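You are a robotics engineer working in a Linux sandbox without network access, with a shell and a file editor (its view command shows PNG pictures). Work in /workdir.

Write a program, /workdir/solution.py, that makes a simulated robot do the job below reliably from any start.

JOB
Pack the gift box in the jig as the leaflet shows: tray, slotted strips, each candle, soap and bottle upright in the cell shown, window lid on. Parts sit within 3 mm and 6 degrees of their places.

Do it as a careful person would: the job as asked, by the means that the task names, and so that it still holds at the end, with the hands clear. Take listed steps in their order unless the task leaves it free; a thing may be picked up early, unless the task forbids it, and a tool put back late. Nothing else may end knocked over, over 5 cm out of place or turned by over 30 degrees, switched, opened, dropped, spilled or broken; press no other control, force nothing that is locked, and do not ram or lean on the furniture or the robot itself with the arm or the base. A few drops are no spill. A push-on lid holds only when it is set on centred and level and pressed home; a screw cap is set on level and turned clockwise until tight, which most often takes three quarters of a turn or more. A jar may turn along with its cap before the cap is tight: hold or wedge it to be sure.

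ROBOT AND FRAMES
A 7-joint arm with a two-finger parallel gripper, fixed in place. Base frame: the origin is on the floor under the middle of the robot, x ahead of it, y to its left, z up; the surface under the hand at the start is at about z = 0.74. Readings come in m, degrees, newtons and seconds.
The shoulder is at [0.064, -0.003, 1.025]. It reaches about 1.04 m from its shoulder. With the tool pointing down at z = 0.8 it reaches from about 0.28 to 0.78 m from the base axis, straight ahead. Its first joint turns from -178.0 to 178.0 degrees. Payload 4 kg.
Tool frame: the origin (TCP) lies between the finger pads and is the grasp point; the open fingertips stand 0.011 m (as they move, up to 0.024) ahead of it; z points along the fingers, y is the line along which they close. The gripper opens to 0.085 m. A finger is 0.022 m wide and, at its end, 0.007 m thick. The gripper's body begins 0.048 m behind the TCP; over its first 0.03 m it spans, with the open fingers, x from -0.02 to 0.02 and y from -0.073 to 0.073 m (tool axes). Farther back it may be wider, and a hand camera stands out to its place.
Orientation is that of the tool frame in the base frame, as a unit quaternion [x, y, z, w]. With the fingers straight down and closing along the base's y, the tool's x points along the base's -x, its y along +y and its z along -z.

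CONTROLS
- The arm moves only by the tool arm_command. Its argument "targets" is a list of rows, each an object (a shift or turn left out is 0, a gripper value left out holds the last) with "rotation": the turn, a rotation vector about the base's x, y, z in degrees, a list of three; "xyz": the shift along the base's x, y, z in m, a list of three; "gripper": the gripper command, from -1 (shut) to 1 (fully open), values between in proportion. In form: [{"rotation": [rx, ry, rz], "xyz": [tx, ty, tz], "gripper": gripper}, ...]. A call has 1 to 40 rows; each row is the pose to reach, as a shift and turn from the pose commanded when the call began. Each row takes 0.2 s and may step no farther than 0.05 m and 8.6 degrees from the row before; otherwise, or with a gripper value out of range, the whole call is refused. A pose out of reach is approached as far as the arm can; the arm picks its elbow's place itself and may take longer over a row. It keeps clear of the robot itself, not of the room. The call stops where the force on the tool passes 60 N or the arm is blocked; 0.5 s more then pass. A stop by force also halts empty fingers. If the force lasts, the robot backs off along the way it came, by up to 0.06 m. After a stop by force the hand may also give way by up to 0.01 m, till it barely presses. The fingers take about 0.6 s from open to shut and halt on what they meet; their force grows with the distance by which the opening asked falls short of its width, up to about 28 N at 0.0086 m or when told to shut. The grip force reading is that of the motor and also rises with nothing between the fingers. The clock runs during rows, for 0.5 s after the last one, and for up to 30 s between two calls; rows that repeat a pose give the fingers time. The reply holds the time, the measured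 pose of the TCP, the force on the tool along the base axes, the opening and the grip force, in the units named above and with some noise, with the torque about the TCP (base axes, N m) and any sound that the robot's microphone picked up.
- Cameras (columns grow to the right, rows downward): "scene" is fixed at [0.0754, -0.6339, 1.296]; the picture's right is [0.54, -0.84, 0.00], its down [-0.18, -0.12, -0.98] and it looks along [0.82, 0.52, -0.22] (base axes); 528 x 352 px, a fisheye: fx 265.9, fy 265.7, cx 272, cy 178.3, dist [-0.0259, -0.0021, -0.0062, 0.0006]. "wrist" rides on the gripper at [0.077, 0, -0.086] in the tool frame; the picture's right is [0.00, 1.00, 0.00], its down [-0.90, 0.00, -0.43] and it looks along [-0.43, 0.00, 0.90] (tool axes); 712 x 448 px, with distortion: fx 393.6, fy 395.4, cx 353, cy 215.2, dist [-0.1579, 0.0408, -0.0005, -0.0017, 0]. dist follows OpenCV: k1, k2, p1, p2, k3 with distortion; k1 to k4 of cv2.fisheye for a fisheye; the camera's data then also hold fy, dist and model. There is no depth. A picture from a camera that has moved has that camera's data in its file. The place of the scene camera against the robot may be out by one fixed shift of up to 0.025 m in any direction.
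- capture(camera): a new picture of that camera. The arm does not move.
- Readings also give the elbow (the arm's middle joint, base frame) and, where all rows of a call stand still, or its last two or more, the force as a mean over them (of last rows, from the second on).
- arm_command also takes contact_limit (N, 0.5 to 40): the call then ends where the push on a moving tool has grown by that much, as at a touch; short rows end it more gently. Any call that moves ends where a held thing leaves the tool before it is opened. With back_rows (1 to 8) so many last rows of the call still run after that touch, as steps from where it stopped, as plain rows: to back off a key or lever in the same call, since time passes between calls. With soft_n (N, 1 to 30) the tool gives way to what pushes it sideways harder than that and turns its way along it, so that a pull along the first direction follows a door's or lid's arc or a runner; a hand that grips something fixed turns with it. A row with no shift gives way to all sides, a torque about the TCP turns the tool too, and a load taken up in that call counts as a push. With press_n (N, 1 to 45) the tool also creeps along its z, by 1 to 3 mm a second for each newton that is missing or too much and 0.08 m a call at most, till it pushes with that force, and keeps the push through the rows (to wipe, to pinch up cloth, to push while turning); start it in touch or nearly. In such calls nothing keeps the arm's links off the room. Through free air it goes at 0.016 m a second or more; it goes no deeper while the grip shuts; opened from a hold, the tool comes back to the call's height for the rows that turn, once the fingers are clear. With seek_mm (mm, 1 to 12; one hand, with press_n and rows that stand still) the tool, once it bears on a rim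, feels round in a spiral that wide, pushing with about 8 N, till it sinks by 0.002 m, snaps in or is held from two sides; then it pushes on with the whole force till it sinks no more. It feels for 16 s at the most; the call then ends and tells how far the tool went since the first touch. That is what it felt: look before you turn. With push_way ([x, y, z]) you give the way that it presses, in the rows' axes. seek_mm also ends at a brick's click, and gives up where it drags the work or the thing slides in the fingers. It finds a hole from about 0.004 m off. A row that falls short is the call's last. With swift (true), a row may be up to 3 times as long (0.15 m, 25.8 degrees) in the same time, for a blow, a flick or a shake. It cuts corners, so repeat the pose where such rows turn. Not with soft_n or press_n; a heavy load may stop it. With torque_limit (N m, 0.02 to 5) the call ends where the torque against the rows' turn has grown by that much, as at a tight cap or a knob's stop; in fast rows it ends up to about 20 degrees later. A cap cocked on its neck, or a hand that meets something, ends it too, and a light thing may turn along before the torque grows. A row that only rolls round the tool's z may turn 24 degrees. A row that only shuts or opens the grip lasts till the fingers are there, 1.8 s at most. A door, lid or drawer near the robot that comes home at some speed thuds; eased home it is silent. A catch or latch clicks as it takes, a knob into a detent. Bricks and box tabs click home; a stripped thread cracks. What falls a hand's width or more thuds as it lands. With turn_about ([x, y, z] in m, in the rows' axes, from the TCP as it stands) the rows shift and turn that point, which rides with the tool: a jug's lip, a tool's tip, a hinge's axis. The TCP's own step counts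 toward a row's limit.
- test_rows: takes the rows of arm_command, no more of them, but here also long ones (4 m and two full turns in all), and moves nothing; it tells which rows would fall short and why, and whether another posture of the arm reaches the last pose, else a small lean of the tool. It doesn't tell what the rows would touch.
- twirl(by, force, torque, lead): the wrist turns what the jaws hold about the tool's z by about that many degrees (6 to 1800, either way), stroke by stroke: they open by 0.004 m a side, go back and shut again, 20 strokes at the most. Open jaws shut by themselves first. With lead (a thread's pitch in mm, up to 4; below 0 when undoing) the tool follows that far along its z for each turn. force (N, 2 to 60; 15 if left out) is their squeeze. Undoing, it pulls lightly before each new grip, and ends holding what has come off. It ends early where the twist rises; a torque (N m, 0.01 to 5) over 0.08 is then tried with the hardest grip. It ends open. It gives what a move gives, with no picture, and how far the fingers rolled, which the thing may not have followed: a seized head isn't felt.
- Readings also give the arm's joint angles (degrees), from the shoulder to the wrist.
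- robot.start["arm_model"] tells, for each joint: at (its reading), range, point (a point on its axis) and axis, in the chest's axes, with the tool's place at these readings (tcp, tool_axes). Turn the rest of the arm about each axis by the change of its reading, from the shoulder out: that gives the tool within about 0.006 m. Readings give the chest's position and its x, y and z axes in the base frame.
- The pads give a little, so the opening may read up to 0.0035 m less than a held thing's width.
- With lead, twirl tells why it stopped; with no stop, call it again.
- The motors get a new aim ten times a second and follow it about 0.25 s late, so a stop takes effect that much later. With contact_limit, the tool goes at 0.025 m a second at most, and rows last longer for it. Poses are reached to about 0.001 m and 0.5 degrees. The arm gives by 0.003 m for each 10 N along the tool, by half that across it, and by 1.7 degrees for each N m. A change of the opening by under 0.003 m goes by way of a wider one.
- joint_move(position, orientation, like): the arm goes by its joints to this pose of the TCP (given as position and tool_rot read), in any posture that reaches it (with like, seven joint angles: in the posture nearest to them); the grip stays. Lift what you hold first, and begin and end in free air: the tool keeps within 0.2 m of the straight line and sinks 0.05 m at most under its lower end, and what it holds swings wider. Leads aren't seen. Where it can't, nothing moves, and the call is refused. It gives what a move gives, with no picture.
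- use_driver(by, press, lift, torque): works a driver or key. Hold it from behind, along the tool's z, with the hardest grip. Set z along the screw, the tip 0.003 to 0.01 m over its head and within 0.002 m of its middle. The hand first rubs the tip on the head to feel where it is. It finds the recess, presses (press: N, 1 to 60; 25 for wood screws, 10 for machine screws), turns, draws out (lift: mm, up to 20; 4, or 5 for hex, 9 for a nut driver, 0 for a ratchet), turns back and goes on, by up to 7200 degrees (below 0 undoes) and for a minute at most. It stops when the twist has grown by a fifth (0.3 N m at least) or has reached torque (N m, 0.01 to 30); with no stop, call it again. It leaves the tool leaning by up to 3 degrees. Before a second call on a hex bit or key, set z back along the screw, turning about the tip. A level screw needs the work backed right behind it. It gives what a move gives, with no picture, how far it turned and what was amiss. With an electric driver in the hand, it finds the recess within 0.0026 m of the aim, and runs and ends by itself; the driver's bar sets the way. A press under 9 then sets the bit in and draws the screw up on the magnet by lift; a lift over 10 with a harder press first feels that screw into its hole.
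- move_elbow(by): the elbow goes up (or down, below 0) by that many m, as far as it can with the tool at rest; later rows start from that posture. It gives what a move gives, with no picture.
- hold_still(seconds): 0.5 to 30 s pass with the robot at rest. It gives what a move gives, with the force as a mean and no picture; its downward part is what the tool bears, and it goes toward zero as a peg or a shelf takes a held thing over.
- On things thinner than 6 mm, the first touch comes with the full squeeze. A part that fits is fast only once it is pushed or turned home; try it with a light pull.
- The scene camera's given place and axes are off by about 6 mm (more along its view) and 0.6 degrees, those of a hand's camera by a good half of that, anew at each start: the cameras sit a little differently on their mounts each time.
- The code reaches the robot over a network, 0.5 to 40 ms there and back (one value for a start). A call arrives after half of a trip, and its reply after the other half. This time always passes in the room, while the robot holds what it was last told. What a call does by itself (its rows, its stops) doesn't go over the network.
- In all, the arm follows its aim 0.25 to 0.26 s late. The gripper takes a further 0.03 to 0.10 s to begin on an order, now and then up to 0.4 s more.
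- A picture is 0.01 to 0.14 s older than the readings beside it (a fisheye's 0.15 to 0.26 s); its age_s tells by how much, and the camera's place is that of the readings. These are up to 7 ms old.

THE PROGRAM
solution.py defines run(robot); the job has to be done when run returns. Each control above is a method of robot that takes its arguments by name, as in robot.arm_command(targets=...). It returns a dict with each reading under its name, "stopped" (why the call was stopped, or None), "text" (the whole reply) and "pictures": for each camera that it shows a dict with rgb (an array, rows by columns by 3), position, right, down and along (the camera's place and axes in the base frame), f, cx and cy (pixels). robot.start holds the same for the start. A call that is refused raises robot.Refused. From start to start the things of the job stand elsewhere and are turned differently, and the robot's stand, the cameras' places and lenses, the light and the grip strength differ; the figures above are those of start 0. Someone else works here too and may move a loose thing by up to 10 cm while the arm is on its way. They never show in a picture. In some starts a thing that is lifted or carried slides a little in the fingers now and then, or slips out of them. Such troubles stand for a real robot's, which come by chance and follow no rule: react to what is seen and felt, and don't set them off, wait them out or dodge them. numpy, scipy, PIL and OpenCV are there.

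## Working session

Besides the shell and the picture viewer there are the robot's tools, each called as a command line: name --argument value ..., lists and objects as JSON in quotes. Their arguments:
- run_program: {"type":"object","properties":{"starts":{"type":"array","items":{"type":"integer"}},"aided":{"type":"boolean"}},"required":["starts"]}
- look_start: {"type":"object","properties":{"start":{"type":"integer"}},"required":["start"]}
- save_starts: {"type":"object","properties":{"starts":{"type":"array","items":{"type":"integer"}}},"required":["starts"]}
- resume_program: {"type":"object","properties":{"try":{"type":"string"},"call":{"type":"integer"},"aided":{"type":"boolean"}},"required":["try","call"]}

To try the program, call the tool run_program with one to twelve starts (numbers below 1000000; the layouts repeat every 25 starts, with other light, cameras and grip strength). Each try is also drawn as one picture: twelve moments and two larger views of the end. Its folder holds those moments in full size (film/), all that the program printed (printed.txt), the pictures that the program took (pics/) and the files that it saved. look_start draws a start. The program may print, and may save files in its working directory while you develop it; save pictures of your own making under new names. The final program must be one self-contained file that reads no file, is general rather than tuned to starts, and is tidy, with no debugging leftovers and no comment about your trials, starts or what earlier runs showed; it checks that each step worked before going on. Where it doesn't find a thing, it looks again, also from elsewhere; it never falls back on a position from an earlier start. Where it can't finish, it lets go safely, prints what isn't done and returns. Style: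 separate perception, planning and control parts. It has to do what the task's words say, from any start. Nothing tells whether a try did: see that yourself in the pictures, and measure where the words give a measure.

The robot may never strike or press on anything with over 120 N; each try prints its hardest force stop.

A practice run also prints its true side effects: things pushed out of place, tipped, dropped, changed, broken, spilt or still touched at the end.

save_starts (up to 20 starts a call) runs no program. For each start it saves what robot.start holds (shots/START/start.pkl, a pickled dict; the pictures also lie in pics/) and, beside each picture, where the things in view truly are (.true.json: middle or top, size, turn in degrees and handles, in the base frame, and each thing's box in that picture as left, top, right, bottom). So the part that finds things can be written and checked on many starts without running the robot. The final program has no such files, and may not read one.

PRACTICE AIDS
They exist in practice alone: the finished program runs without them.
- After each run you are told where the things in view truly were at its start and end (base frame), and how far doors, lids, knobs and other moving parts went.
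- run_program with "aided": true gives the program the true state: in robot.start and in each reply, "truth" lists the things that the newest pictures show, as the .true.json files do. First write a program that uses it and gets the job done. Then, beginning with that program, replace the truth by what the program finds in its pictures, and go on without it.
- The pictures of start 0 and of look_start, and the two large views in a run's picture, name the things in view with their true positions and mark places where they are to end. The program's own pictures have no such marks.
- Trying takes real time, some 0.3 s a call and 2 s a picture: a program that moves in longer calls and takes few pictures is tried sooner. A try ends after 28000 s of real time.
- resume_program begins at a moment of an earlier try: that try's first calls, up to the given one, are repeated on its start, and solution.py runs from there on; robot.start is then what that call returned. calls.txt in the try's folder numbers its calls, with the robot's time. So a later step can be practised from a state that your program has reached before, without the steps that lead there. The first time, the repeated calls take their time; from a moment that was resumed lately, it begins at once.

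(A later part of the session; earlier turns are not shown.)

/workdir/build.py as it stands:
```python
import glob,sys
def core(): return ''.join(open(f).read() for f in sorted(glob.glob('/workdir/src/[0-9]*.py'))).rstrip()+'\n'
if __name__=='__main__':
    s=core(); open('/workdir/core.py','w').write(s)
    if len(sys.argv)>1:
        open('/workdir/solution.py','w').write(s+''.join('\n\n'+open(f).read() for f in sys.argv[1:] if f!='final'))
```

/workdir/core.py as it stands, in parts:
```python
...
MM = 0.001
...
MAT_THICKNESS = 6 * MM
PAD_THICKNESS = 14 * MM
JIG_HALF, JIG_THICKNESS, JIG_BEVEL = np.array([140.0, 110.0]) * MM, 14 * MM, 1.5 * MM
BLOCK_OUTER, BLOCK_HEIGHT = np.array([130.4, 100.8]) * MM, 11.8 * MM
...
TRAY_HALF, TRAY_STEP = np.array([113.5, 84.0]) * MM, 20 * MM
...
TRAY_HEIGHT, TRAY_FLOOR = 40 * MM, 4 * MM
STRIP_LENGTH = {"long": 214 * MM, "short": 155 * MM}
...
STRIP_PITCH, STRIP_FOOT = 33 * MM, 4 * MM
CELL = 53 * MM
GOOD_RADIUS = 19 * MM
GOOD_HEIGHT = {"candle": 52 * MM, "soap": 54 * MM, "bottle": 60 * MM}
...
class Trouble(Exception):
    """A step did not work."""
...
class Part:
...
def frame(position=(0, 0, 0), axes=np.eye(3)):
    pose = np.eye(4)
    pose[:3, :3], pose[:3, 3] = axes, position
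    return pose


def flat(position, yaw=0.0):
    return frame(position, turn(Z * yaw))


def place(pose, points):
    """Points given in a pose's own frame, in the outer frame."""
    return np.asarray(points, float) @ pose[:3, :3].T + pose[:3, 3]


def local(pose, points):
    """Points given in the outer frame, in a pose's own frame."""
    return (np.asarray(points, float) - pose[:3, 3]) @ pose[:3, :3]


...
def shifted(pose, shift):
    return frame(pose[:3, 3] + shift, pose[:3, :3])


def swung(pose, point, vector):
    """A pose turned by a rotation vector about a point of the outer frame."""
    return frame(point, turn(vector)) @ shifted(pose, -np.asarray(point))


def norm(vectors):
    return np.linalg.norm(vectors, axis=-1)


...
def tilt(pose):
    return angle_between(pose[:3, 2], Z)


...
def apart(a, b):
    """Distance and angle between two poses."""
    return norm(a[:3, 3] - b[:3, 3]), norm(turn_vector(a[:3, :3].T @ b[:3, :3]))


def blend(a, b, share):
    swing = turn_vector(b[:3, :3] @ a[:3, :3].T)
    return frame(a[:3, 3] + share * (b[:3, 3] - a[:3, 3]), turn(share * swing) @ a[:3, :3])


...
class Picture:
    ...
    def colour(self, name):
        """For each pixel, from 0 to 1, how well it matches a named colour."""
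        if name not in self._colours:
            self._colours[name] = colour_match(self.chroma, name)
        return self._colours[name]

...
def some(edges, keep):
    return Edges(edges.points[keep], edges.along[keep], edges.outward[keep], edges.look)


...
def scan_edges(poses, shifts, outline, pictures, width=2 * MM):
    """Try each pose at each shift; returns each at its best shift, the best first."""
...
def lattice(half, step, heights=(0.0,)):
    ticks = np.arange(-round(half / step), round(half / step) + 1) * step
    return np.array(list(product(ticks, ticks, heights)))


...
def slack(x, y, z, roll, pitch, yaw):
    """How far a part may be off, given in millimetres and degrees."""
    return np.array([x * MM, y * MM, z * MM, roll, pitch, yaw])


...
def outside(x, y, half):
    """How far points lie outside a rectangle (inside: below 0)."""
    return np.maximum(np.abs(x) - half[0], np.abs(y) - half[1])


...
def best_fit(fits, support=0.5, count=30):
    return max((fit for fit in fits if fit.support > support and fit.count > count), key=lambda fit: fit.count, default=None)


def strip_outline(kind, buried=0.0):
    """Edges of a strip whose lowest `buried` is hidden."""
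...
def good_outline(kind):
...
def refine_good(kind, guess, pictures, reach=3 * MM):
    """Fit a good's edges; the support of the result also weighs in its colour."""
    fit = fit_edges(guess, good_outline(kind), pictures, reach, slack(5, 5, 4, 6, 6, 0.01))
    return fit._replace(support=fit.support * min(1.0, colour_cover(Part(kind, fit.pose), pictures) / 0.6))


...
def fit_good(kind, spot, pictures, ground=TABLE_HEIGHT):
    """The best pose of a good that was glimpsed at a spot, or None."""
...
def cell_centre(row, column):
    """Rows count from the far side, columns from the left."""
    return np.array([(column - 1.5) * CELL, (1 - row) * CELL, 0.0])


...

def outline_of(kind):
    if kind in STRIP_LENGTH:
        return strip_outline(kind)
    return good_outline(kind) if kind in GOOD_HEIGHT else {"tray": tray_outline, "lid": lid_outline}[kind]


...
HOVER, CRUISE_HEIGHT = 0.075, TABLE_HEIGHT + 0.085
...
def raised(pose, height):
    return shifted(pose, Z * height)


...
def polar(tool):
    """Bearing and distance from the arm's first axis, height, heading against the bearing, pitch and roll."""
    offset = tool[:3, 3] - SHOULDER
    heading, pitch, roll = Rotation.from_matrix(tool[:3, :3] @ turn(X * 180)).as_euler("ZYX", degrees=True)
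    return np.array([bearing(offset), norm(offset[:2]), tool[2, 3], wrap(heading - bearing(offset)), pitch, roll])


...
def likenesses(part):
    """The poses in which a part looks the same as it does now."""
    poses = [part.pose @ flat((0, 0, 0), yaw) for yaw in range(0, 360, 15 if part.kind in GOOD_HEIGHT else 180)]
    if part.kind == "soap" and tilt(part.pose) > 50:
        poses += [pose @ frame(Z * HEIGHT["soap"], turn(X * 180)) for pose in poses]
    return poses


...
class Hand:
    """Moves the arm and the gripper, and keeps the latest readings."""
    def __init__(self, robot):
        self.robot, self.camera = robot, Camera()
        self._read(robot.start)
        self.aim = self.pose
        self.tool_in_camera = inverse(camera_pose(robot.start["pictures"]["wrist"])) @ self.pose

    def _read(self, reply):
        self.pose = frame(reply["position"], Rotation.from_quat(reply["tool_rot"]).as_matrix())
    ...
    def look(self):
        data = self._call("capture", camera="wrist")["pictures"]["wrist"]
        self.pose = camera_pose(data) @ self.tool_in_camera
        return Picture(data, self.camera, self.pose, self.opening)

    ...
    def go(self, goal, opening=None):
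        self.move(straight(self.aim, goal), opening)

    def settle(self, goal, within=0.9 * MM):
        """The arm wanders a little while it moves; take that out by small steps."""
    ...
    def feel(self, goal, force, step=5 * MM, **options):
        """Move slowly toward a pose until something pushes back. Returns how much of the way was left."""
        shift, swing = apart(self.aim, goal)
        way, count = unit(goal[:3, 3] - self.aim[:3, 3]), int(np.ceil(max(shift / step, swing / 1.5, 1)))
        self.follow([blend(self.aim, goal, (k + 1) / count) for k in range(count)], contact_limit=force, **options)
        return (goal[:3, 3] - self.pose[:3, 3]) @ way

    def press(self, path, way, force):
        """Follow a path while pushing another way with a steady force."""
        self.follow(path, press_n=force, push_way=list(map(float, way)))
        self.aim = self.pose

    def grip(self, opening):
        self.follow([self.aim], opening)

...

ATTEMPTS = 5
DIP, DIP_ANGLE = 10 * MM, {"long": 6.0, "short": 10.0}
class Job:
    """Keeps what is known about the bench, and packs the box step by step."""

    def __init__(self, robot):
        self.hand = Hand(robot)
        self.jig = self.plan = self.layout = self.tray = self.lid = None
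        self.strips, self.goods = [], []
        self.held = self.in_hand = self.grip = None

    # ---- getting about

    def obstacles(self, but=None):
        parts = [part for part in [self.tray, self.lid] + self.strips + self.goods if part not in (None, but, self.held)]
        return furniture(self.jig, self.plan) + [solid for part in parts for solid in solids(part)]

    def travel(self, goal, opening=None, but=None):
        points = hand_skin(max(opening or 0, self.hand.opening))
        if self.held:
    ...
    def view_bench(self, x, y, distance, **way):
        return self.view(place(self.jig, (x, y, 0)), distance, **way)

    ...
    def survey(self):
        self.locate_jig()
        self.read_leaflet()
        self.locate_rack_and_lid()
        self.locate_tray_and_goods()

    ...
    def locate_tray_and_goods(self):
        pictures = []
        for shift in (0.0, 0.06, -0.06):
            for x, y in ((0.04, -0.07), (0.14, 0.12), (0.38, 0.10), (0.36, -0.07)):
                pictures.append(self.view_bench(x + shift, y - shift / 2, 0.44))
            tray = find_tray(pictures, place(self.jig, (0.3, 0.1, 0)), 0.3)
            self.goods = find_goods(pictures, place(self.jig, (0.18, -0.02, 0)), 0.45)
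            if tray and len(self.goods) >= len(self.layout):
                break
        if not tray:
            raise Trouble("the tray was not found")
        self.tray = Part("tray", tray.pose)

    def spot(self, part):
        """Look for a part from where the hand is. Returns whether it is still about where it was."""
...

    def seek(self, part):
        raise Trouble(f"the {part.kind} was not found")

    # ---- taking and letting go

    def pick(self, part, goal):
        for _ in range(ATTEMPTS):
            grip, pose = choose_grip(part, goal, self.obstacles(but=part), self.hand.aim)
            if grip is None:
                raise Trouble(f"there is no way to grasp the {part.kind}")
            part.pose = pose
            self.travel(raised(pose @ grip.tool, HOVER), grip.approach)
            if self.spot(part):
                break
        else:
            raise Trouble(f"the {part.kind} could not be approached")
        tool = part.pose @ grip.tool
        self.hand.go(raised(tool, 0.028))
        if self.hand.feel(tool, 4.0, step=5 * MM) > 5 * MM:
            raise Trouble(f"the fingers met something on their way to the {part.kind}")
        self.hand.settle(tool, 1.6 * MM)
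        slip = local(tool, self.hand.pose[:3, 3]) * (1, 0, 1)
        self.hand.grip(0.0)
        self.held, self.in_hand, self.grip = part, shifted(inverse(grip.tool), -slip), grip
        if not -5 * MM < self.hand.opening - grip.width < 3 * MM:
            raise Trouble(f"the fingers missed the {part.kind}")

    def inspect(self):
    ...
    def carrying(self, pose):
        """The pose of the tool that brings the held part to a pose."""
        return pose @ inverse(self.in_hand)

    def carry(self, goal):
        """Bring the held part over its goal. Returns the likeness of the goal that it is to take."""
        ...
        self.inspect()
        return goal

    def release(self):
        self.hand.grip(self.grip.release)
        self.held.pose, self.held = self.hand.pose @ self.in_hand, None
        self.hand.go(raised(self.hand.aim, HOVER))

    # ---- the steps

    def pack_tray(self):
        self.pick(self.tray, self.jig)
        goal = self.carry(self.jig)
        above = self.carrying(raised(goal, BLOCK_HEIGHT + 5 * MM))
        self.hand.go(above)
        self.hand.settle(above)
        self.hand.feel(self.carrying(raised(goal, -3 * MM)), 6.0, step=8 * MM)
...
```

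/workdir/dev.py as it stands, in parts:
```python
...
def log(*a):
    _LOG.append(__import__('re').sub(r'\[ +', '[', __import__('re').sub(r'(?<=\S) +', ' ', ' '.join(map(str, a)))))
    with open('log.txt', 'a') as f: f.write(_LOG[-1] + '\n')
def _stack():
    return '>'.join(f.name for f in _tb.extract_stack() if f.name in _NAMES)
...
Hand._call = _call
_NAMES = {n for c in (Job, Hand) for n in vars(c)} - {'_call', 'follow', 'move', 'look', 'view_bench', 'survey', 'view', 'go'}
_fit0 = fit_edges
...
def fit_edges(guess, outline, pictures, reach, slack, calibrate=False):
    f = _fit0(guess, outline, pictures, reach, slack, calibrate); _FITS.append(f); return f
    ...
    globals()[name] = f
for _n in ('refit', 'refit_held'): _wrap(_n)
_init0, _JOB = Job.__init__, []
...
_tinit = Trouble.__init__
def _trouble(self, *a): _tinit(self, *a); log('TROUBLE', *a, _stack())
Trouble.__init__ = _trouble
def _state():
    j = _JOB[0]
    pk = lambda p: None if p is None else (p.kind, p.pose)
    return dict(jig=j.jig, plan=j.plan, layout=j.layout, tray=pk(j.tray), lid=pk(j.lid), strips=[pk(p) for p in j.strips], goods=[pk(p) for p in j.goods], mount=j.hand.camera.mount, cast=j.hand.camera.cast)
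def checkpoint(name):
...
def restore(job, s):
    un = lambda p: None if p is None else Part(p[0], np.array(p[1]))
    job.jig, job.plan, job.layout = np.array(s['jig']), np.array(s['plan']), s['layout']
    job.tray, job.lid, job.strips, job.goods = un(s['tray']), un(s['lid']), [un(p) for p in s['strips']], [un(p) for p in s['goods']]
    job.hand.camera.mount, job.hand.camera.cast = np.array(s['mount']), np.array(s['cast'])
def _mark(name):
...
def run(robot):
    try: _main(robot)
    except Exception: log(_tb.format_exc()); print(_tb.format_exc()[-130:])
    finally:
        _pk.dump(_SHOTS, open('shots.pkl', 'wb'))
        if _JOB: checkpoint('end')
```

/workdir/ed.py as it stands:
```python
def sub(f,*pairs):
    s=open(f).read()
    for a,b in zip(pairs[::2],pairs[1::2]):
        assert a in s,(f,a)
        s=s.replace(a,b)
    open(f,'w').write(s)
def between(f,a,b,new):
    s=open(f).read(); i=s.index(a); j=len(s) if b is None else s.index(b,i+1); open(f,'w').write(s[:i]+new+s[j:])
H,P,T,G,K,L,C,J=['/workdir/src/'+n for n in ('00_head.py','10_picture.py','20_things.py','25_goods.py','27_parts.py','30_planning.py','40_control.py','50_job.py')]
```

```bash
cd /workdir && python3 - <<'EOF'
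from ed import *
sub(H,'PAD_THICKNESS = 14 * MM','PAD_THICKNESS = 12 * MM')
sub(C,'''            self.aim = self.pose
            self.go(goal)
        self.aim = self.pose
''','''            self.aim = self.pose
            self.go(blend(self.pose, goal, 0.8))
        self.aim = self.pose
''')
between(K,'def outline_of',None,'''def outline_of(kind, buried=0.0):
    """The edges of a part, less those in its lowest `buried`."""
    if kind in STRIP_LENGTH:
        return strip_outline(kind, buried)
    whole = good_outline(kind) if kind in GOOD_HEIGHT else {"tray": tray_outline, "lid": lid_outline}[kind]
    return lambda eye: [some(edge, edge.points[:, 2] >= buried) for edge in whole(eye)]


def in_shadow(outline):
    """In the hand's shadow, cardboard loses its colour."""
    return lambda eye: [edge._replace(look="any") if edge.look == "brown" else edge for edge in outline(eye)]


def refit(part, pictures):
    """The pose of a part that rests near where it was last seen, or None if it is not there."""
    if part.kind in GOOD_HEIGHT:
        fit = best_fit([refine_good(part.kind, part.pose, pictures)], support=0.7, count=25)
        fit = fit or fit_good(part.kind, part.middle, pictures, part.pose[2, 3] - GOOD_RADIUS * np.sin(np.radians(tilt(part.pose))))
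    elif part.kind in STRIP_LENGTH:
        outline, room = strip_outline(part.kind, PAD_THICKNESS - STRIP_FOOT), slack(5, 4, 0.5, 2, 0.3, 2)
        fit = best_fit([fit_edges(part.pose, outline, pictures, 4 * MM, room)])
        fit = fit or best_fit([fit_edges(part.pose, in_shadow(outline), pictures, 2.5 * MM, room)])
    else:
        fit = best_fit([(refine_tray if part.kind == "tray" else refine_lid)(part.pose, pictures, 5 * MM)], support=0.45)
    return None if fit is None else fit.pose


def refit_in_cell(part, pictures):
    """The pose of a good that stands upright in its cell, of which only the top shows, or None."""
    outline = outline_of(part.kind, TRAY_HEIGHT - TRAY_FLOOR - 5 * MM)
    guess, = scan_edges([part.pose], lattice(7.5 * MM, 1.5 * MM), outline, pictures)
    fit = best_fit([fit_edges(guess, outline, pictures, 2 * MM, slack(3, 3, 0.3, 0.1, 0.1, 0.01))], support=0.55, count=15)
    return None if fit is None else fit.pose


def refit_held(part, picture):
    """The pose of a part between the pads, where it can only slide and swivel, or None."""
    across = np.abs(part.pose[:3, :3].T @ picture.tool[:3, 1]) > 0.7
    room = slack(*np.where(across, 0.3, 4), *np.where(across, 3, 0.5))
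    if part.kind in GOOD_HEIGHT:
        room[5] = 0.01
    elif part.kind != "lid":
        room = np.minimum(room, slack(4, 4, 0.3, 0.2, 0.2, 0.5))
    fits = [fit_edges(part.pose, in_shadow(outline_of(part.kind)), [picture], reach, room) for reach in (1.5 * MM, 5 * MM)]
    fit = best_fit(fits, support=0.4, count=15)
    return None if fit is None else fit.pose


''')
between(J,'ATTEMPTS = 5','    # ---- getting about','''ATTEMPTS = 6
DIP, DIP_ANGLE, DIP_GAP = 10 * MM, {"long": 6.0, "short": 10.0}, {"long": 1.0 * MM, "short": 1.8 * MM}


class Job:
    """Keeps what is known about the bench, and packs the box step by step."""

    def __init__(self, robot):
        self.hand = Hand(robot)
        self.jig = self.plan = self.layout = self.tray = self.lid = None
        self.strips, self.goods, self.packed = [], [], []
        self.held = self.in_hand = self.grip = None

''')
sub(J,"self.strips + self.goods if part","self.strips + self.goods + self.packed if part",
'''        if not -5 * MM < self.hand.opening - grip.width < 3 * MM:
            raise Trouble(f"the fingers missed the {part.kind}")
''','''        if not self.holding():
            raise Trouble(f"the fingers missed the {part.kind}")

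    def holding(self):
        return self.held is not None and 0.55 * self.grip.width < self.hand.opening < self.grip.approach - 3 * MM
''',
"self.hand.feel(tool, 4.0, step=5 * MM)","self.hand.feel(tool, 4.0)",
"self.hand.settle(tool, 1.6 * MM)","self.hand.settle(tool, 2.0 * MM)")
between(J,'    # ---- the steps',None,'''    def recover(self):
        """After a mishap, get the hand back into free air."""
        hand = self.hand
        if not self.holding():
            if self.held:
                self.held = None
                hand.grip(self.grip.approach)
        else:
            hand.feel(raised(hand.aim, 0.04), 15.0, soft_n=1.0)
        hand.aim = hand.pose
        hand.go(raised(hand.aim, max(0.0, CRUISE_HEIGHT + 0.04 - hand.aim[2, 3])))

    def persist(self, step, *arguments):
        for _ in range(ATTEMPTS):
            try:
                return step(*arguments)
            except Trouble as trouble:
                print(f"Trying again: {trouble}.")
                self.recover()
        raise Trouble("too many attempts")

    # ---- the steps

    def pack_tray(self):
        if not self.held:
            self.pick(self.tray, self.jig)
        self.lower_onto(self.carry(self.jig), BLOCK_HEIGHT, 5.0)
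        self.release()
        self.measure_tray()

    def lower_onto(self, goal, entry, force):
        """Lower the held part into a close fit that begins `entry` above its goal."""
        hand, above = self.hand, self.carrying(raised(goal, entry + 4 * MM))
        for _ in range(ATTEMPTS):
            hand.go(above)
            hand.settle(above, 0.8 * MM)
            if hand.feel(self.carrying(raised(goal, entry - 7 * MM)), 2.0, step=6 * MM) < 3 * MM and not hand.stopped:
                hand.feel(self.carrying(raised(goal, -4 * MM)), force, step=6 * MM, soft_n=1.0)
                return
        raise Trouble(f"the {self.held.kind} does not go in")

    def measure_tray(self):
        pose = refit(self.tray, [self.view_bench(0, 0, 0.26, spin=polar(self.hand.aim)[3])])
        if pose is None:
            raise Trouble("the tray was not seen")
        self.tray.pose = min(likenesses(Part("tray", pose)), key=lambda pose: apart(pose, self.jig)[1])

    def pack_strip(self, strip, seat):
        if not self.held:
            self.pick(strip, self.tray.pose @ seat)
        else:
            self.measure_tray_from_here()
        goal = self.carry(self.tray.pose @ seat)
        self.slot_in(goal)
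        self.release()
        self.measure_tray()

    def measure_tray_from_here(self):
        self.spot(self.tray)

    def slot_in(self, goal):
        """Dip one end of the held strip, keep it against the wall, lower the other end and push both home."""
        hand, kind, along, across = self.hand, self.held.kind, goal[:3, 0], goal[:3, 1]
        end, angle = X * STRIP_LENGTH[kind] / 2, DIP_ANGLE[kind]
        for gap in DIP_GAP[kind] + np.array([0, 0.8, 1.6]) * MM:
            on_rim = shifted(goal, Z * (TRAY_HEIGHT - TRAY_FLOOR) - along * gap)
            tipped = swung(on_rim, place(on_rim, end), across * angle)
            above, dipped = (self.carrying(tipped @ frame(Z * height)) for height in (4 * MM, -DIP))
            hand.go(above)
            hand.settle(above)
            if hand.feel(dipped, 3.0, step=7 * MM) < 3 * MM:
                break
        else:
            raise Trouble("the strip's first end missed its place")
        wiggle = (0, 0, 1.5, 3, 1.5, 0, -1.5, -3, -1.5, 0) if kind == "long" else (0, 0, 0)
        hand.press([shifted(hand.aim, across * side * MM) for side in wiggle], along, 2.0)
        rim = place(hand.aim @ self.in_hand, end + Z * DIP)
        hand.press([swung(hand.aim, rim, -across * angle * share) for share in np.linspace(0.1, 1, 7)], along, 2.0)
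        if abs(hand.moment @ across) > 0.25:
            raise Trouble("the strip's second end missed its place")
        hand.go(shifted(hand.aim, -along * 1.6 * MM))
        self.push_home(self.carrying(goal)[2, 3], 12.0)

    def push_home(self, height, force):
        """Push down, giving way sideways, for as long as that gets the tool nearer to a height."""
        hand, before = self.hand, np.inf
        while hand.pose[2, 3] > height + 2.5 * MM:
            if hand.pose[2, 3] > before - MM:
                raise Trouble(f"the {self.held.kind} did not go down")
            before = hand.pose[2, 3]
            hand.feel(raised(hand.aim, height - hand.aim[2, 3] - 4 * MM), force, soft_n=1.0)

    def pack_good(self, kind, seat):
        goal = blend(self.tray.pose, self.jig, 0.4) @ seat
        if not self.held:
            good = min((g for g in self.goods if g.kind == kind), key=lambda g: norm(g.middle - goal[:3, 3]))
            self.pick(good, goal)
        good = self.held
        goal = self.carry(goal)
        self.set_down(goal)
        self.release()
        pose = refit_in_cell(Part(kind, goal), [self.hand.look()])
        self.goods.remove(good)
        self.packed.append(good)

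    def set_down(self, goal):
        hand, tool = self.hand, self.carrying(goal)
        hand.go(raised(tool, TRAY_HEIGHT + 4 * MM))
        if hand.feel(raised(tool, 4 * MM), 4.0, step=10 * MM) > 4 * MM:
            raise Trouble("it met something")
        for _ in range(3):
            hand.settle(raised(tool, 3.5 * MM), 1.2 * MM)
            hand.feel(raised(tool, -3 * MM), 2.0, step=7 * MM)
            if norm(hand.pose[:2, 3] - tool[:2, 3]) < 1.4 * MM:
                break

    def seek(self, part):
        if part.kind not in GOOD_HEIGHT:
            raise RuntimeError(f"the {part.kind} was not found")
        tray = self.tray
        self.locate_tray_and_goods()
        self.tray = tray
        self.goods = [good for good in self.goods if outside(*local(tray.pose, good.middle)[:2], TRAY_HALF) > 0]
        raise Trouble("look again")


def run(robot):
    job = Job(robot)
    job.survey()
    job.persist(job.pack_tray)
    for index, y in ((4, 0.5), (3, -0.5)):
        job.persist(job.pack_strip, job.strips[index], frame((0, y * CELL, TRAY_FLOOR)))
    for index, x in ((0, -1), (1, 0), (2, 1)):
        job.persist(job.pack_strip, job.strips[index], flat((x * CELL, 0, TRAY_FLOOR), 90))
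    for cell, kind in job.layout.items():
        job.persist(job.pack_good, kind, frame(cell_centre(*cell) + Z * TRAY_FLOOR))
''')
sub(J,'''    def seek(self, part):
        raise Trouble(f"the {part.kind} was not found")

''','','''            if tray and len(self.goods) >= len(self.layout):
                break
        if not tray:
            raise Trouble("the tray was not found")
        self.tray = Part("tray", tray.pose)''','''            if (tray or self.tray) and len(self.goods) >= len(self.layout) - len(self.packed):
                break
        if not (tray or self.tray):
            raise Trouble("the tray was not found")
        self.tray = self.tray or Part("tray", tray.pose)''')
sub('dev.py',"for _n in ('refit', 'refit_held')","for _n in ('refit', 'refit_held', 'refit_in_cell')","goods=[pk(p) for p in j.goods],","goods=[pk(p) for p in j.goods], packed=[pk(p) for p in j.packed],","    job.hand.camera.mount, job.hand.camera.cast =","    job.packed = [un(p) for p in s.get('packed', [])]\n    job.hand.camera.mount, job.hand.camera.cast =",
"- {'_call', 'follow',","- {'persist', '_call', 'follow',", "def _trouble(self, *a): _tinit(self, *a); log('TROUBLE', *a, _stack())","def _trouble(self, *a): _tinit(self, *a); log('TROUBLE', *a, _stack())\n_print = print\ndef print(*a): log('PRINT', *a)", "print(_tb.format_exc()[-130:])","_print(_tb.format_exc()[-130:])")
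EOF
python3 build.py dev.py
```

```text
(no output)
```

run_program --starts '[26,27,28,29,30,31,32,33]' --aided true

```text
start 26: the program ran to its end; ended at 187 s after 148 calls; force stops 0; side effects: gift cross0 is still touched; picture: runs/020_start26/film.png
truly, at the start (base frame, m): kraft tray middle [0.678, -0.136, 0.766], turned -90.0 degrees; long strip middle [0.5, 0.484, 0.762], turned -88.0 degrees; long strip middle [0.533, 0.485, 0.762], turned -88.0 degrees; short strip middle [0.401, 0.481, 0.762], turned -88.0 degrees; short strip middle [0.434, 0.482, 0.762], turned -88.0 degrees; short strip middle [0.467, 0.483, 0.762], turned -88.0 degrees; green candle middle [0.429, 0.179, 0.766], turned 19.0 degrees; oil bottle middle [0.555, -0.155, 0.776], turned 165.0 degrees; pink soap middle [0.545, -0.224, 0.773], turned -89.0 degrees; green candle middle [0.484, -0.162, 0.772], turned 107.0 degrees; oil bottle middle [0.421, -0.319, 0.77], turned -131.0 degrees; pink soap middle [0.425, 0.098, 0.767], turned 98.0 degrees; green candle middle [0.373, -0.169, 0.769], turned -96.0 degrees; oil bottle middle [0.615, -0.293, 0.773], turned -20.0 degrees; pink soap middle [0.347, 0.138, 0.767], turned -63.0 degrees; green candle middle [0.494, -0.33, 0.766], turned 88.0 degrees
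truly, at the end (base frame, m): kraft tray middle [0.58, 0.19, 0.774], turned -90.0 degrees; long strip middle [0.554, 0.19, 0.776], turned -90.0 degrees; long strip middle [0.606, 0.189, 0.776], turned -90.0 degrees; short strip middle [0.581, 0.238, 0.891], turned -177.0 degrees; short strip middle [0.434, 0.482, 0.762], turned -88.0 degrees; short strip middle [0.467, 0.483, 0.762], turned -88.0 degrees; green candle middle [0.429, 0.179, 0.766], turned 19.0 degrees; oil bottle middle [0.555, -0.155, 0.776], turned 165.0 degrees; pink soap middle [0.545, -0.224, 0.773], turned -89.0 degrees; green candle middle [0.484, -0.162, 0.772], turned 107.0 degrees; oil bottle middle [0.421, -0.319, 0.77], turned -131.0 degrees; pink soap middle [0.425, 0.098, 0.767], turned 98.0 degrees; green candle middle [0.373, -0.169, 0.769], turned -96.0 degrees; oil bottle middle [0.615, -0.293, 0.773], turned -20.0 degrees; pink soap middle [0.347, 0.138, 0.767], turned -63.0 degrees; green candle middle [0.494, -0.33, 0.766], turned 88.0 degrees
^^^^^^^^
  File "solution.py", line 1464, in persist
    raise Trouble("too many attempts")
<run_path>.Trouble: too many attempts

start 27: the program ran to its end; ended at 68 s after 47 calls; force stops 0; side effects: none; picture: runs/020_start27/film.png
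truly, at the start (base frame, m): kraft tray middle [0.768, -0.137, 0.766], turned -90.0 degrees; long strip middle [0.603, 0.524, 0.762], turned -93.0 degrees; long strip middle [0.636, 0.523, 0.762], turned -93.0 degrees; short strip middle [0.504, 0.529, 0.762], turned -93.0 degrees; short strip middle [0.537, 0.528, 0.762], turned -93.0 degrees; short strip middle [0.57, 0.526, 0.762], turned -93.0 degrees; green candle middle [0.566, -0.154, 0.772], turned 89.0 degrees; oil bottle middle [0.57, -0.102, 0.776], turned -90.0 degrees; pink soap middle [0.493, 0.074, 0.767], turned 123.0 degrees; green candle middle [0.488, -0.273, 0.772], turned -90.0 degrees; oil bottle middle [0.513, 0.168, 0.77], turned -19.0 degrees; pink soap middle [0.748, -0.324, 0.767], turned 64.0 degrees; green candle middle [0.533, -0.334, 0.766], turned 85.0 degrees; oil bottle middle [0.608, -0.327, 0.77], turned -155.0 degrees; pink soap middle [0.504, 0.013, 0.771], turned -56.0 degrees; green candle middle [0.502, -0.166, 0.772], turned -117.0 degrees
truly, at the end (base frame, m): kraft tray middle [0.679, 0.188, 0.774], turned -90.0 degrees; long strip middle [0.603, 0.524, 0.762], turned -93.0 degrees; long strip middle [0.636, 0.523, 0.762], turned -93.0 degrees; short strip middle [0.504, 0.529, 0.762], turned -93.0 degrees; short strip middle [0.537, 0.528, 0.762], turned -93.0 degrees; short strip middle [0.57, 0.526, 0.762], turned -93.0 degrees; green candle middle [0.566, -0.154, 0.772], turned 89.0 degrees; oil bottle middle [0.57, -0.102, 0.776], turned -90.0 degrees; pink soap middle [0.493, 0.074, 0.767], turned 123.0 degrees; green candle middle [0.488, -0.273, 0.772], turned -90.0 degrees; oil bottle middle [0.513, 0.168, 0.77], turned -19.0 degrees; pink soap middle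 [0.748, -0.324, 0.767], turned 64.0 degrees; green candle middle [0.533, -0.334, 0.766], turned 85.0 degrees; oil bottle middle [0.608, -0.327, 0.77], turned -155.0 degrees; pink soap middle [0.504, 0.013, 0.771], turned -56.0 degrees; green candle middle [0.502, -0.166, 0.772], turned -117.0 degrees
^^^^^^^^
  File "solution.py", line 1464, in persist
    raise Trouble("too many attempts")
<run_path>.Trouble: too many attempts

start 28: the program ran to its end; ended at 65 s after 44 calls; force stops 0; side effects: none; picture: runs/020_start28/film.png
truly, at the start (base frame, m): kraft tray middle [0.66, 0.276, 0.766], turned -26.0 degrees; long strip middle [0.033, 0.605, 0.762], turned -47.0 degrees; long strip middle [0.057, 0.628, 0.762], turned -47.0 degrees; short strip middle [-0.04, 0.538, 0.762], turned -47.0 degrees; short strip middle [-0.016, 0.56, 0.762], turned -47.0 degrees; short strip middle [0.009, 0.583, 0.762], turned -47.0 degrees; green candle middle [0.557, -0.049, 0.766], turned -172.0 degrees; oil bottle middle [0.381, 0.059, 0.773], turned -137.0 degrees; pink soap middle [0.39, 0.137, 0.773], turned -38.0 degrees; green candle middle [0.47, -0.02, 0.77], turned 128.0 degrees; oil bottle middle [0.359, 0.241, 0.774], turned 173.0 degrees; pink soap middle [0.476, 0.151, 0.773], turned -125.0 degrees; green candle middle [0.303, 0.138, 0.769], turned 22.0 degrees; oil bottle middle [0.6, 0.021, 0.77], turned -79.0 degrees; pink soap middle [0.157, 0.338, 0.767], turned -17.0 degrees; green candle middle [0.229, 0.282, 0.766], turned 101.0 degrees
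truly, at the end (base frame, m): kraft tray middle [0.31, 0.436, 0.774], turned -45.0 degrees; long strip middle [0.033, 0.605, 0.762], turned -47.0 degrees; long strip middle [0.057, 0.628, 0.762], turned -47.0 degrees; short strip middle [-0.04, 0.538, 0.762], turned -47.0 degrees; short strip middle [-0.016, 0.56, 0.762], turned -47.0 degrees; short strip middle [0.009, 0.583, 0.762], turned -47.0 degrees; green candle middle [0.557, -0.049, 0.766], turned -172.0 degrees; oil bottle middle [0.381, 0.059, 0.773], turned -137.0 degrees; pink soap middle [0.39, 0.137, 0.773], turned -38.0 degrees; green candle middle [0.47, -0.02, 0.77], turned 128.0 degrees; oil bottle middle [0.359, 0.241, 0.774], turned 173.0 degrees; pink soap middle [0.476, 0.151, 0.773], turned -125.0 degrees; green candle middle [0.303, 0.138, 0.769], turned 22.0 degrees; oil bottle middle [0.6, 0.021, 0.77], turned -79.0 degrees; pink soap middle [0.157, 0.338, 0.767], turned -17.0 degrees; green candle middle [0.229, 0.282, 0.766], turned 101.0 degrees
^^^^^^^^
  File "solution.py", line 1464, in persist
    raise Trouble("too many attempts")
<run_path>.Trouble: too many attempts

start 29: the program ran to its end; ended at 158 s after 119 calls; force stops 0; side effects: gift long1 is still touched; picture: runs/020_start29/film.png
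truly, at the start (base frame, m): kraft tray middle [0.708, 0.371, 0.766], turned -132.0 degrees; long strip middle [0.078, 0.639, 0.762], turned -41.0 degrees; long strip middle [0.1, 0.664, 0.762], turned -41.0 degrees; short strip middle [0.013, 0.565, 0.762], turned -41.0 degrees; short strip middle [0.035, 0.59, 0.762], turned -41.0 degrees; short strip middle [0.056, 0.615, 0.762], turned -41.0 degrees; green candle middle [0.349, 0.233, 0.769], turned 177.0 degrees; oil bottle middle [0.299, 0.288, 0.77], turned -165.0 degrees; pink soap middle [0.646, 0.016, 0.767], turned -123.0 degrees; green candle middle [0.395, 0.163, 0.772], turned -20.0 degrees; oil bottle middle [0.2, 0.289, 0.77], turned 113.0 degrees; pink soap middle [0.572, 0.492, 0.767], turned -159.0 degrees; green candle middle [0.431, 0.091, 0.77], turned -132.0 degrees; oil bottle middle [0.703, 0.148, 0.773], turned -149.0 degrees; pink soap middle [0.21, 0.392, 0.767], turned 179.0 degrees; green candle middle [0.603, -0.028, 0.766], turned -126.0 degrees
truly, at the end (base frame, m): kraft tray middle [0.346, 0.472, 0.774], turned -45.0 degrees; long strip middle [0.078, 0.64, 0.762], turned -41.0 degrees; long strip middle [0.35, 0.508, 0.838], turned -44.0 degrees; short strip middle [0.013, 0.565, 0.762], turned -41.0 degrees; short strip middle [0.035, 0.59, 0.762], turned -41.0 degrees; short strip middle [0.057, 0.615, 0.762], turned -41.0 degrees; green candle middle [0.349, 0.233, 0.769], turned 177.0 degrees; oil bottle middle [0.299, 0.288, 0.77], turned -165.0 degrees; pink soap middle [0.646, 0.016, 0.767], turned -123.0 degrees; green candle middle [0.395, 0.163, 0.772], turned -20.0 degrees; oil bottle middle [0.2, 0.289, 0.77], turned 113.0 degrees; pink soap middle [0.572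, 0.492, 0.767], turned -159.0 degrees; green candle middle [0.431, 0.091, 0.77], turned -132.0 degrees; oil bottle middle [0.704, 0.148, 0.773], turned -149.0 degrees; pink soap middle [0.21, 0.392, 0.767], turned 179.0 degrees; green candle middle [0.603, -0.028, 0.766], turned -126.0 degrees
^^^^^^^^
  File "solution.py", line 1464, in persist
    raise Trouble("too many attempts")
<run_path>.Trouble: too many attempts

start 30: the program ran to its end; ended at 72 s after 50 calls; force stops 0; side effects: none; picture: runs/020_start30/film.png
truly, at the start (base frame, m): kraft tray middle [0.677, 0.334, 0.766], turned -46.0 degrees; long strip middle [0.103, 0.681, 0.762], turned -51.0 degrees; long strip middle [0.129, 0.701, 0.762], turned -51.0 degrees; short strip middle [0.026, 0.618, 0.762], turned -51.0 degrees; short strip middle [0.052, 0.639, 0.762], turned -51.0 degrees; short strip middle [0.078, 0.66, 0.762], turned -51.0 degrees; green candle middle [0.239, 0.399, 0.766], turned -60.0 degrees; oil bottle middle [0.541, 0.251, 0.776], turned -95.0 degrees; pink soap middle [0.603, 0.215, 0.773], turned -46.0 degrees; green candle middle [0.636, 0.167, 0.772], turned 44.0 degrees; oil bottle middle [0.434, 0.152, 0.774], turned -158.0 degrees; pink soap middle [0.596, 0.519, 0.767], turned -67.0 degrees; green candle middle [0.777, 0.147, 0.766], turned 64.0 degrees; oil bottle middle [0.611, 0.065, 0.774], turned -167.0 degrees; pink soap middle [0.424, 0.277, 0.773], turned 0.0 degrees; green candle middle [0.341, 0.327, 0.766], turned 143.0 degrees
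truly, at the end (base frame, m): kraft tray middle [0.382, 0.505, 0.774], turned -45.0 degrees; long strip middle [0.103, 0.681, 0.762], turned -51.0 degrees; long strip middle [0.129, 0.701, 0.762], turned -51.0 degrees; short strip middle [0.026, 0.618, 0.762], turned -51.0 degrees; short strip middle [0.052, 0.639, 0.762], turned -51.0 degrees; short strip middle [0.078, 0.66, 0.762], turned -51.0 degrees; green candle middle [0.239, 0.399, 0.766], turned -60.0 degrees; oil bottle middle [0.541, 0.251, 0.776], turned -95.0 degrees; pink soap middle [0.603, 0.215, 0.773], turned -46.0 degrees; green candle middle [0.636, 0.167, 0.772], turned 44.0 degrees; oil bottle middle [0.434, 0.152, 0.774], turned -158.0 degrees; pink soap middle [0.596, 0.519, 0.767], turned -67.0 degrees; green candle middle [0.777, 0.147, 0.766], turned 64.0 degrees; oil bottle middle [0.611, 0.065, 0.774], turned -167.0 degrees; pink soap middle [0.424, 0.277, 0.773], turned 0.0 degrees; green candle middle [0.341, 0.327, 0.766], turned 143.0 degrees
^^^^^^^^
  File "solution.py", line 1464, in persist
    raise Trouble("too many attempts")
<run_path>.Trouble: too many attempts

start 31: the program ran to its end; ended at 443 s after 338 calls; force stops 0; side effects: favour is still touched; picture: runs/020_start31/film.png
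truly, at the start (base frame, m): kraft tray middle [0.605, 0.27, 0.766], turned -45.0 degrees; long strip middle [0.046, 0.593, 0.762], turned -44.0 degrees; long strip middle [0.069, 0.617, 0.762], turned -44.0 degrees; short strip middle [-0.022, 0.522, 0.762], turned -44.0 degrees; short strip middle [0.0, 0.546, 0.762], turned -44.0 degrees; short strip middle [0.023, 0.569, 0.762], turned -44.0 degrees; green candle middle [0.653, 0.015, 0.766], turned -80.0 degrees; oil bottle middle [0.28, 0.197, 0.77], turned -135.0 degrees; pink soap middle [0.38, 0.137, 0.773], turned -53.0 degrees; green candle middle [0.496, -0.019, 0.772], turned -127.0 degrees; oil bottle middle [0.183, 0.316, 0.77], turned -127.0 degrees; pink soap middle [0.466, 0.346, 0.771], turned 131.0 degrees; green candle middle [0.537, 0.074, 0.772], turned -139.0 degrees; oil bottle middle [0.593, -0.046, 0.77], turned 90.0 degrees; pink soap middle [0.472, 0.508, 0.767], turned 171.0 degrees; green candle middle [0.414, 0.058, 0.772], turned -3.0 degrees
truly, at the end (base frame, m): kraft tray middle [0.315, 0.44, 0.774], turned -45.0 degrees; long strip middle [0.296, 0.422, 0.776], turned -45.0 degrees; long strip middle [0.334, 0.459, 0.776], turned -45.0 degrees; short strip middle [0.278, 0.478, 0.776], turned -135.0 degrees; short strip middle [0.315, 0.44, 0.776], turned -135.0 degrees; short strip middle [0.353, 0.403, 0.776], turned -135.0 degrees; green candle middle [0.653, 0.015, 0.766], turned -80.0 degrees; oil bottle middle [0.257, 0.495, 0.788], turned -135.0 degrees; pink soap middle [0.295, 0.456, 0.785], turned -8.0 degrees; green candle middle [0.22, 0.459, 0.784], turned -53.0 degrees; oil bottle middle [0.37, 0.457, 0.788], turned -142.0 degrees; pink soap middle [0.408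, 0.42, 0.785], turned 146.0 degrees; green candle middle [0.328, 0.423, 0.784], turned -34.0 degrees; oil bottle middle [0.257, 0.42, 0.788], turned 164.0 degrees; pink soap middle [0.294, 0.532, 0.785], turned -173.0 degrees; green candle middle [0.332, 0.498, 0.784], turned 118.0 degrees
^^^^^^^^
  File "solution.py", line 1464, in persist
    raise Trouble("too many attempts")
<run_path>.Trouble: too many attempts

start 32: the program ran to its end; ended at 283 s after 205 calls; force stops 0; side effects: gift cross2 is still touched; picture: runs/020_start32/film.png
truly, at the start (base frame, m): kraft tray middle [0.668, -0.087, 0.766], turned -90.0 degrees; long strip middle [0.502, 0.558, 0.762], turned -90.0 degrees; long strip middle [0.535, 0.558, 0.762], turned -90.0 degrees; short strip middle [0.403, 0.558, 0.762], turned -90.0 degrees; short strip middle [0.436, 0.558, 0.762], turned -90.0 degrees; short strip middle [0.469, 0.558, 0.762], turned -90.0 degrees; green candle middle [0.54, -0.051, 0.772], turned -19.0 degrees; oil bottle middle [0.425, -0.056, 0.776], turned -2.0 degrees; pink soap middle [0.404, 0.015, 0.773], turned 80.0 degrees; green candle middle [0.632, -0.24, 0.769], turned 95.0 degrees; oil bottle middle [0.47, 0.018, 0.776], turned -90.0 degrees; pink soap middle [0.531, 0.034, 0.773], turned -140.0 degrees; green candle middle [0.412, 0.097, 0.766], turned -22.0 degrees; oil bottle middle [0.464, -0.298, 0.77], turned -173.0 degrees; pink soap middle [0.416, 0.276, 0.767], turned 147.0 degrees; green candle middle [0.529, -0.183, 0.772], turned 109.0 degrees
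truly, at the end (base frame, m): kraft tray middle [0.578, 0.146, 0.784], turned 89.0 degrees; long strip middle [0.605, 0.146, 0.786], turned 89.0 degrees; long strip middle [0.551, 0.147, 0.786], turned 89.0 degrees; short strip middle [0.577, 0.094, 0.79], turned 0.0 degrees; short strip middle [0.578, 0.147, 0.786], turned 0.0 degrees; short strip middle [0.579, 0.183, 0.863], turned -180.0 degrees; green candle middle [0.54, -0.051, 0.772], turned -19.0 degrees; oil bottle middle [0.425, -0.056, 0.776], turned -2.0 degrees; pink soap middle [0.404, 0.015, 0.773], turned 80.0 degrees; oil bottle middle [0.47, 0.018, 0.776], turned -90.0 degrees; pink soap middle [0.602, -0.008, 0.773], turned 134.0 degrees; green candle middle [0.41, 0.086, 0.766], turned -33.0 degrees; oil bottle middle [0.464, -0.298, 0.77], turned -173.0 degrees; pink soap middle [0.405, 0.269, 0.767], turned 132.0 degrees; green candle middle [0.529, -0.183, 0.772], turned 109.0 degrees; oil bottle middle [0.41, -0.122, 0.776], turned -76.0 degrees
e "solution.py", line 1563, in seek
    raise RuntimeError(f"the {part.kind} was not found")
RuntimeError: the tray was not found

start 33: the program ran to its end; ended at 72 s after 53 calls; force stops 0; side effects: none; picture: runs/020_start33/film.png
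truly, at the start (base frame, m): kraft tray middle [0.598, 0.348, 0.766], turned -44.0 degrees; long strip middle [0.034, 0.68, 0.762], turned -42.0 degrees; long strip middle [0.056, 0.704, 0.762], turned -42.0 degrees; short strip middle [-0.033, 0.607, 0.762], turned -42.0 degrees; short strip middle [-0.011, 0.631, 0.762], turned -42.0 degrees; short strip middle [0.011, 0.655, 0.762], turned -42.0 degrees; green candle middle [0.307, 0.203, 0.769], turned -176.0 degrees; oil bottle middle [0.362, 0.281, 0.776], turned 145.0 degrees; pink soap middle [0.379, 0.172, 0.773], turned -145.0 degrees; green candle middle [0.518, 0.235, 0.772], turned -117.0 degrees; oil bottle middle [0.161, 0.436, 0.77], turned 15.0 degrees; pink soap middle [0.493, 0.552, 0.767], turned -167.0 degrees; green candle middle [0.597, 0.049, 0.766], turned -35.0 degrees; oil bottle middle [0.685, 0.161, 0.77], turned -145.0 degrees; pink soap middle [0.428, 0.322, 0.773], turned -44.0 degrees; green candle middle [0.624, 0.125, 0.766], turned 125.0 degrees
truly, at the end (base frame, m): kraft tray middle [0.311, 0.507, 0.774], turned -45.0 degrees; long strip middle [0.034, 0.68, 0.762], turned -42.0 degrees; long strip middle [0.056, 0.704, 0.762], turned -42.0 degrees; short strip middle [-0.033, 0.607, 0.762], turned -42.0 degrees; short strip middle [-0.011, 0.631, 0.762], turned -42.0 degrees; short strip middle [0.011, 0.655, 0.762], turned -42.0 degrees; green candle middle [0.307, 0.203, 0.769], turned -176.0 degrees; oil bottle middle [0.362, 0.281, 0.776], turned 145.0 degrees; pink soap middle [0.379, 0.172, 0.773], turned -145.0 degrees; green candle middle [0.518, 0.235, 0.772], turned -117.0 degrees; oil bottle middle [0.161, 0.436, 0.77], turned 15.0 degrees; pink soap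 middle [0.493, 0.552, 0.767], turned -167.0 degrees; green candle middle [0.597, 0.049, 0.766], turned -35.0 degrees; oil bottle middle [0.685, 0.161, 0.77], turned -145.0 degrees; pink soap middle [0.428, 0.322, 0.773], turned -44.0 degrees; green candle middle [0.624, 0.125, 0.766], turned 125.0 degrees
^^^^^^^^
  File "solution.py", line 1464, in persist
    raise Trouble("too many attempts")
<run_path>.Trouble: too many attempts
```

```bash
cd /workdir; cat > tr.sh <<'EOF'
#!/bin/bash
# troubles of a run
for d in /workdir/runs/$1_start*; do echo "== ${d##*/}: $(grep -h 'TROUBLE\|Error' $d/log.txt | grep -v 'raise ' | sed 's/TROUBLE //; s/pack_//g; s/; the commanded.*one//' | cut -c1-${2:-90} | uniq -c | sed 's/^ *//' | head -${3:-8} | tr '\n' '|')"; done
EOF
cat > lg.sh <<'EOF'
#!/bin/bash
# lg.sh RUN START FROMPATTERN N EXCLUDE
sed -n "/$3/,\$p" /workdir/runs/$1_start$2/log.txt | grep -v "${5:-ZZZ}" | grep -v 'PRINT\|CHECKP' | sed 's/pack_[a-z]*>//; s/ q3 [-0-9]*//; s/; the commanded.*//; s/^#//; s/stopped in row/row/; s/ t[0-9]* / /' | cut -c1-170 | head -${4:-60}
EOF
chmod +x tr.sh; ./tr.sh 020; ./lg.sh 020 27 'PIC 12' 14; ./lg.sh 020 29 'CHECKPOINT pack_tray' 32 'pick'
```

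```text
== 020_start26: 4 the short did not go down strip>slot_in>push_home|2 the short is not in the hand strip>carry>inspect|1 too many attempts |
== 020_start27: 6 there is no way to grasp the long strip>pick|1 too many attempts |
== 020_start28: 6 there is no way to grasp the long strip>pick|1 too many attempts |
== 020_start29: 6 the long did not go down strip>slot_in>push_home|1 too many attempts |
== 020_start30: 6 there is no way to grasp the long strip>pick|1 too many attempts |
== 020_start31: 1 the candle is not in the hand good>carry>inspect|1 the fingers missed the bottle good>pick|1 look again good>pick>spot>seek|6 the soap is not in the hand good>carry>inspect|1 too many attempts |
== 020_start32: 1 a move ended early (stopped in row 7: the held thing left the tool) strip>carry>travel|3 there is no place to look from strip>measure_tray|1 the strip's first end missed its place strip>slot_in|1 RuntimeError: the tray was not found|
== 020_start33: 6 there is no way to grasp the long strip>pick|1 too many attempts |
26 PIC 12 locate_tray_and_goods
27 pick>travel n12 e[0.4 -0.6 0.2] 0.45 p[690.5 -179.7 866.6] F[-0.4 -0.2 -0. ] M[0.01 0.01 -0.06] w22.2 
28 PIC 13 pick>spot
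    refit tray [325.8 89.9 -8.5] yaw 0.16 lean [0.36 0.43] moved [0.3 -1. -0.4] [-0.1 0.5 0.1] [(0.96, 104), (0.97, 116), (0.91, 207), (0.92, 209)]
29 pick n3 e[-0.1 -0. -1.1] 0.60 p[689. -180.1 820.1] F[-0.6 0.2 0.7] M[-0.06 0.01 0. ] w22.2 
30 pick>feel n6 e[-0.5 -0.3 -0.3] 0.60 p[689.3 -179.7 791.3] F[0.2 -0.5 -0.5] M[-0.01 -0.03 -0.02] w22.2 
31 pick>settle n1 e[-0.2 0.3 0.1] 0.24 p[688.7 -179.9 791. ] F[-1.6 0.2 -0.7] M[0.02 0.03 -0. ] w22.2 
32 pick>grip n1 e[0.3 -0.2 -0.6] 0.44 p[688.9 -180.2 791.6] F[-0. 0.1 -0.8] M[-0.04 -0.05 -0.01] w2.8 
33 carry>travel n14 e[0.2 1.2 -1.2] 0.35 p[598.5 146.4 876.5] F[-0.1 -0.1 0.5] M[-0.06 0.02 0.04] w2.8 
34 PIC 14 carry>inspect
    refit_held tray [0.2 -1. 76.4] yaw 0.26 lean [0.06 0.27] moved [0.5 0.2 -0.1] [-0. 0. 0.] [(0.76, 57), (0.76, 57)]
35 lower_onto n3 e[-0.6 -0.1 0. ] 0.47 p[599.7 146.5 816.2] F[-0.2 -0.6 1. ] M[-0.08 0.04 -0.03] w2.8 
36 lower_onto>feel n2 e[0.2 0.6 0.2] 0.31 p[599. 145.7 805. ] F[0.3 0.2 0.5] M[-0.06 0.04 0.04] w2.8 
37 lower_onto>feel n2 e[0.3 0.3 -3.3] 0.55 p[599.3 145.6 799.7] F[-0.4 -0.2 0.1] M[-0.04 -0.05 -0.02] w2.8 STOP row 2: touch 
    refit long [-312.3 -37.7 -10.1] yaw -176.28 lean [-0.57 -0.12] moved [1.2 0.3 0.1] [0.7 0.1 -0. ] [(0.85, 134)]
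42 carry>travel n14 e[0.4 -0. 0.3] 0.31 p[336.6 518.7 872.1] F[0.1 -1. -0.7] M[-0.03 -0.03 0.04] w3.4 
43 PIC 15 carry>inspect
    refit_held long [1.2 26.7 78.8] yaw -179.90 lean [0.11 -0.3 ] moved [-2.6 -0.1 0. ] [0. -0. -0.1] [(0.78, 28), (0.78, 28)]
44 slot_in n2 e[0.5 -1. 0.1] 0.30 p[330.3 523. 844.2] F[-1. -0.8 -0.7] M[-0.03 0.07 0. ] w3.4 
45 slot_in>settle n1 e[-0.3 -0.6 0.1] 0.32 p[330.9 522.6 844.2] F[0.4 0. 0.9] M[0. 0.01 -0.02] w3.4 
46 slot_in>feel n2 e[-0.8 2. -1.7] 0.51 p[334.3 523.3 832.2] F[0.2 0.2 -0.3] M[-0.01 0.01 -0.01] w3.4 STOP row 2: touch 
47 slot_in>press n10 e[1.8 -0.4 -1.1] 0.27 p[332.7 524.4 833.1] F[-2.2 -0.7 -2.7] M[0.02 0.08 0.01] w3.4 
48 slot_in>press n7 e[-0.4 -0.2 0.4] 0.40 p[335.3 521.5 826.1] F[-1.3 0.2 -1.3] M[0.03 0.14 0.02] w2.6 
49 slot_in n1 e[1.5 -0.1 0.1] 0.16 p[335.3 521.4 826. ] F[-1.1 -1.3 -2.6] M[0.03 0.14 -0. ] w2.6 
50 slot_in>push_home>feel n7 e[-0.3 -0.5 -27.1] 0.11 p[336.5 520. 820.9] F[-0.3 -0.4 -1. ] M[-0. 0.1 -0. ] w2.6 STOP row 4: touch 
51 slot_in>push_home>feel n6 e[-0. -0.2 -26.9] 0.00 p[336.5 520. 820.7] F[-0.1 -0.2 -0.9] M[-0.03 0.06 -0.04] w2.6 STOP row 3: touch 
TROUBLE the long did not go down slot_in>push_home
52 recover>feel n9 e[0.8 0.2 0.3] 0.11 p[336.1 520.7 860.4] F[-0.1 0.3 0.4] M[-0.04 -0.01 0. ] w2.6 
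53 recover n1 e[-0.8 0. 0.6] 0.00 p[336.7 520.1 864.4] F[-0.9 -0.5 0. ] M[-0.02 -0.04 -0.01] w2.6 
54 PIC 16 measure_tray_from_here>spot
    refit tray [-1. 0.8 0. ] yaw 0.19 lean [0.35 0.01] moved [-0.1 0.6 0. ] [0.4 0.1 -0.2] [(0.37, 31), (0.86, 95), (0.47, 91), (0.64, 123)]
55 carry>travel n2 e[-0.8 0.7 0.8] 0.20 p[335.6 520.7 872.3] F[-0.4 -0.1 -0. ] M[-0.01 -0.01 -0. ] w2.6 
56 PIC 17 carry>inspect
    refit_held long [0.8 27.9 78.3] yaw 179.83 lean [0.37 0.09] moved [-1.1 -0.1 -0. ] [0. -0. -0.2] [(0.8, 28), (0.79, 27)]
57 slot_in n2 e[-0.9 0.1 1.5] 0.21 p[331.3 523.9 843.3] F[-1.2 -0.4 -0.1] M[-0.01 0.03 0. ] w2.6 
58 slot_in>settle n1 e[1. 0.4 -1.4] 0.17 p[330.1 525.5 845.7] F[0.2 -0.7 0.5] M[-0. 0.03 0. ] w2.6 
59 slot_in>settle n1 e[-0.5 -0.1 -0.2] 0.32 p[330.7 524.4 845.2] F[-0.6 -0.1 0.2] M[-0.01 -0.01 -0.02] w2.6 
60 slot_in>feel n3 e[-0.4 0.1 -0. ] 0.45 p[331.9 523.4 830.9] F[-0.1 0.8 0.2] M[-0.03 0.01 -0.05] w2.6 
61 slot_in>press n10 e[10.2 0.7 -1.6] 0.45 p[324.7 531.4 831.3] F[0.8 -1.2 -0.1] M[0. 0.03 0.03] w2.6 
62 slot_in>press n7 e[6.1 -0.1 0.3] 0.39 p[322.7 533.2 824.6] F[-0.1 0.1 0.4] M[0.01 -0.03 0.05] w2.6 
63 slot_in n1 e[0.4 0.5 0.1] 0.00 p[323.9 532.7 824.5] F[-0.6 0.7 -0.1] M[-0.04 0.03 -0.01] w2.6 
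64 slot_in>push_home>feel n7 e[0.4 0.7 -27.9] 0.46 p[323.9 532.7 822.3] F[0.4 -1. -1.9] M[0.02 0.06 -0.06] w2.6 STOP row 4: touch 
65 slot_in>push_home>feel n6 e[0.3 0.7 -27.8] 0.16 p[324.1 533. 822.2] F[-0.8 0.4 -1.4] M[0.01 0.09 -0.01] w3.1 STOP row 3: touch 
TROUBLE the long did not go down slot_in>push_home
66 recover>feel n9 e[0.3 0.1 0.7] 0.00 p[323.9 533.3 861.5] F[-0.2 -0.4 0.9] M[-0.01 0.01 0.01] w2.4 
67 recover n1 e[-0.2 -0.1 -0.2] 0.00 p[324. 533.1 865.2] F[-1.1 0.2 -0.5] M[0.02 0.02 -0.02] w2.4 
```

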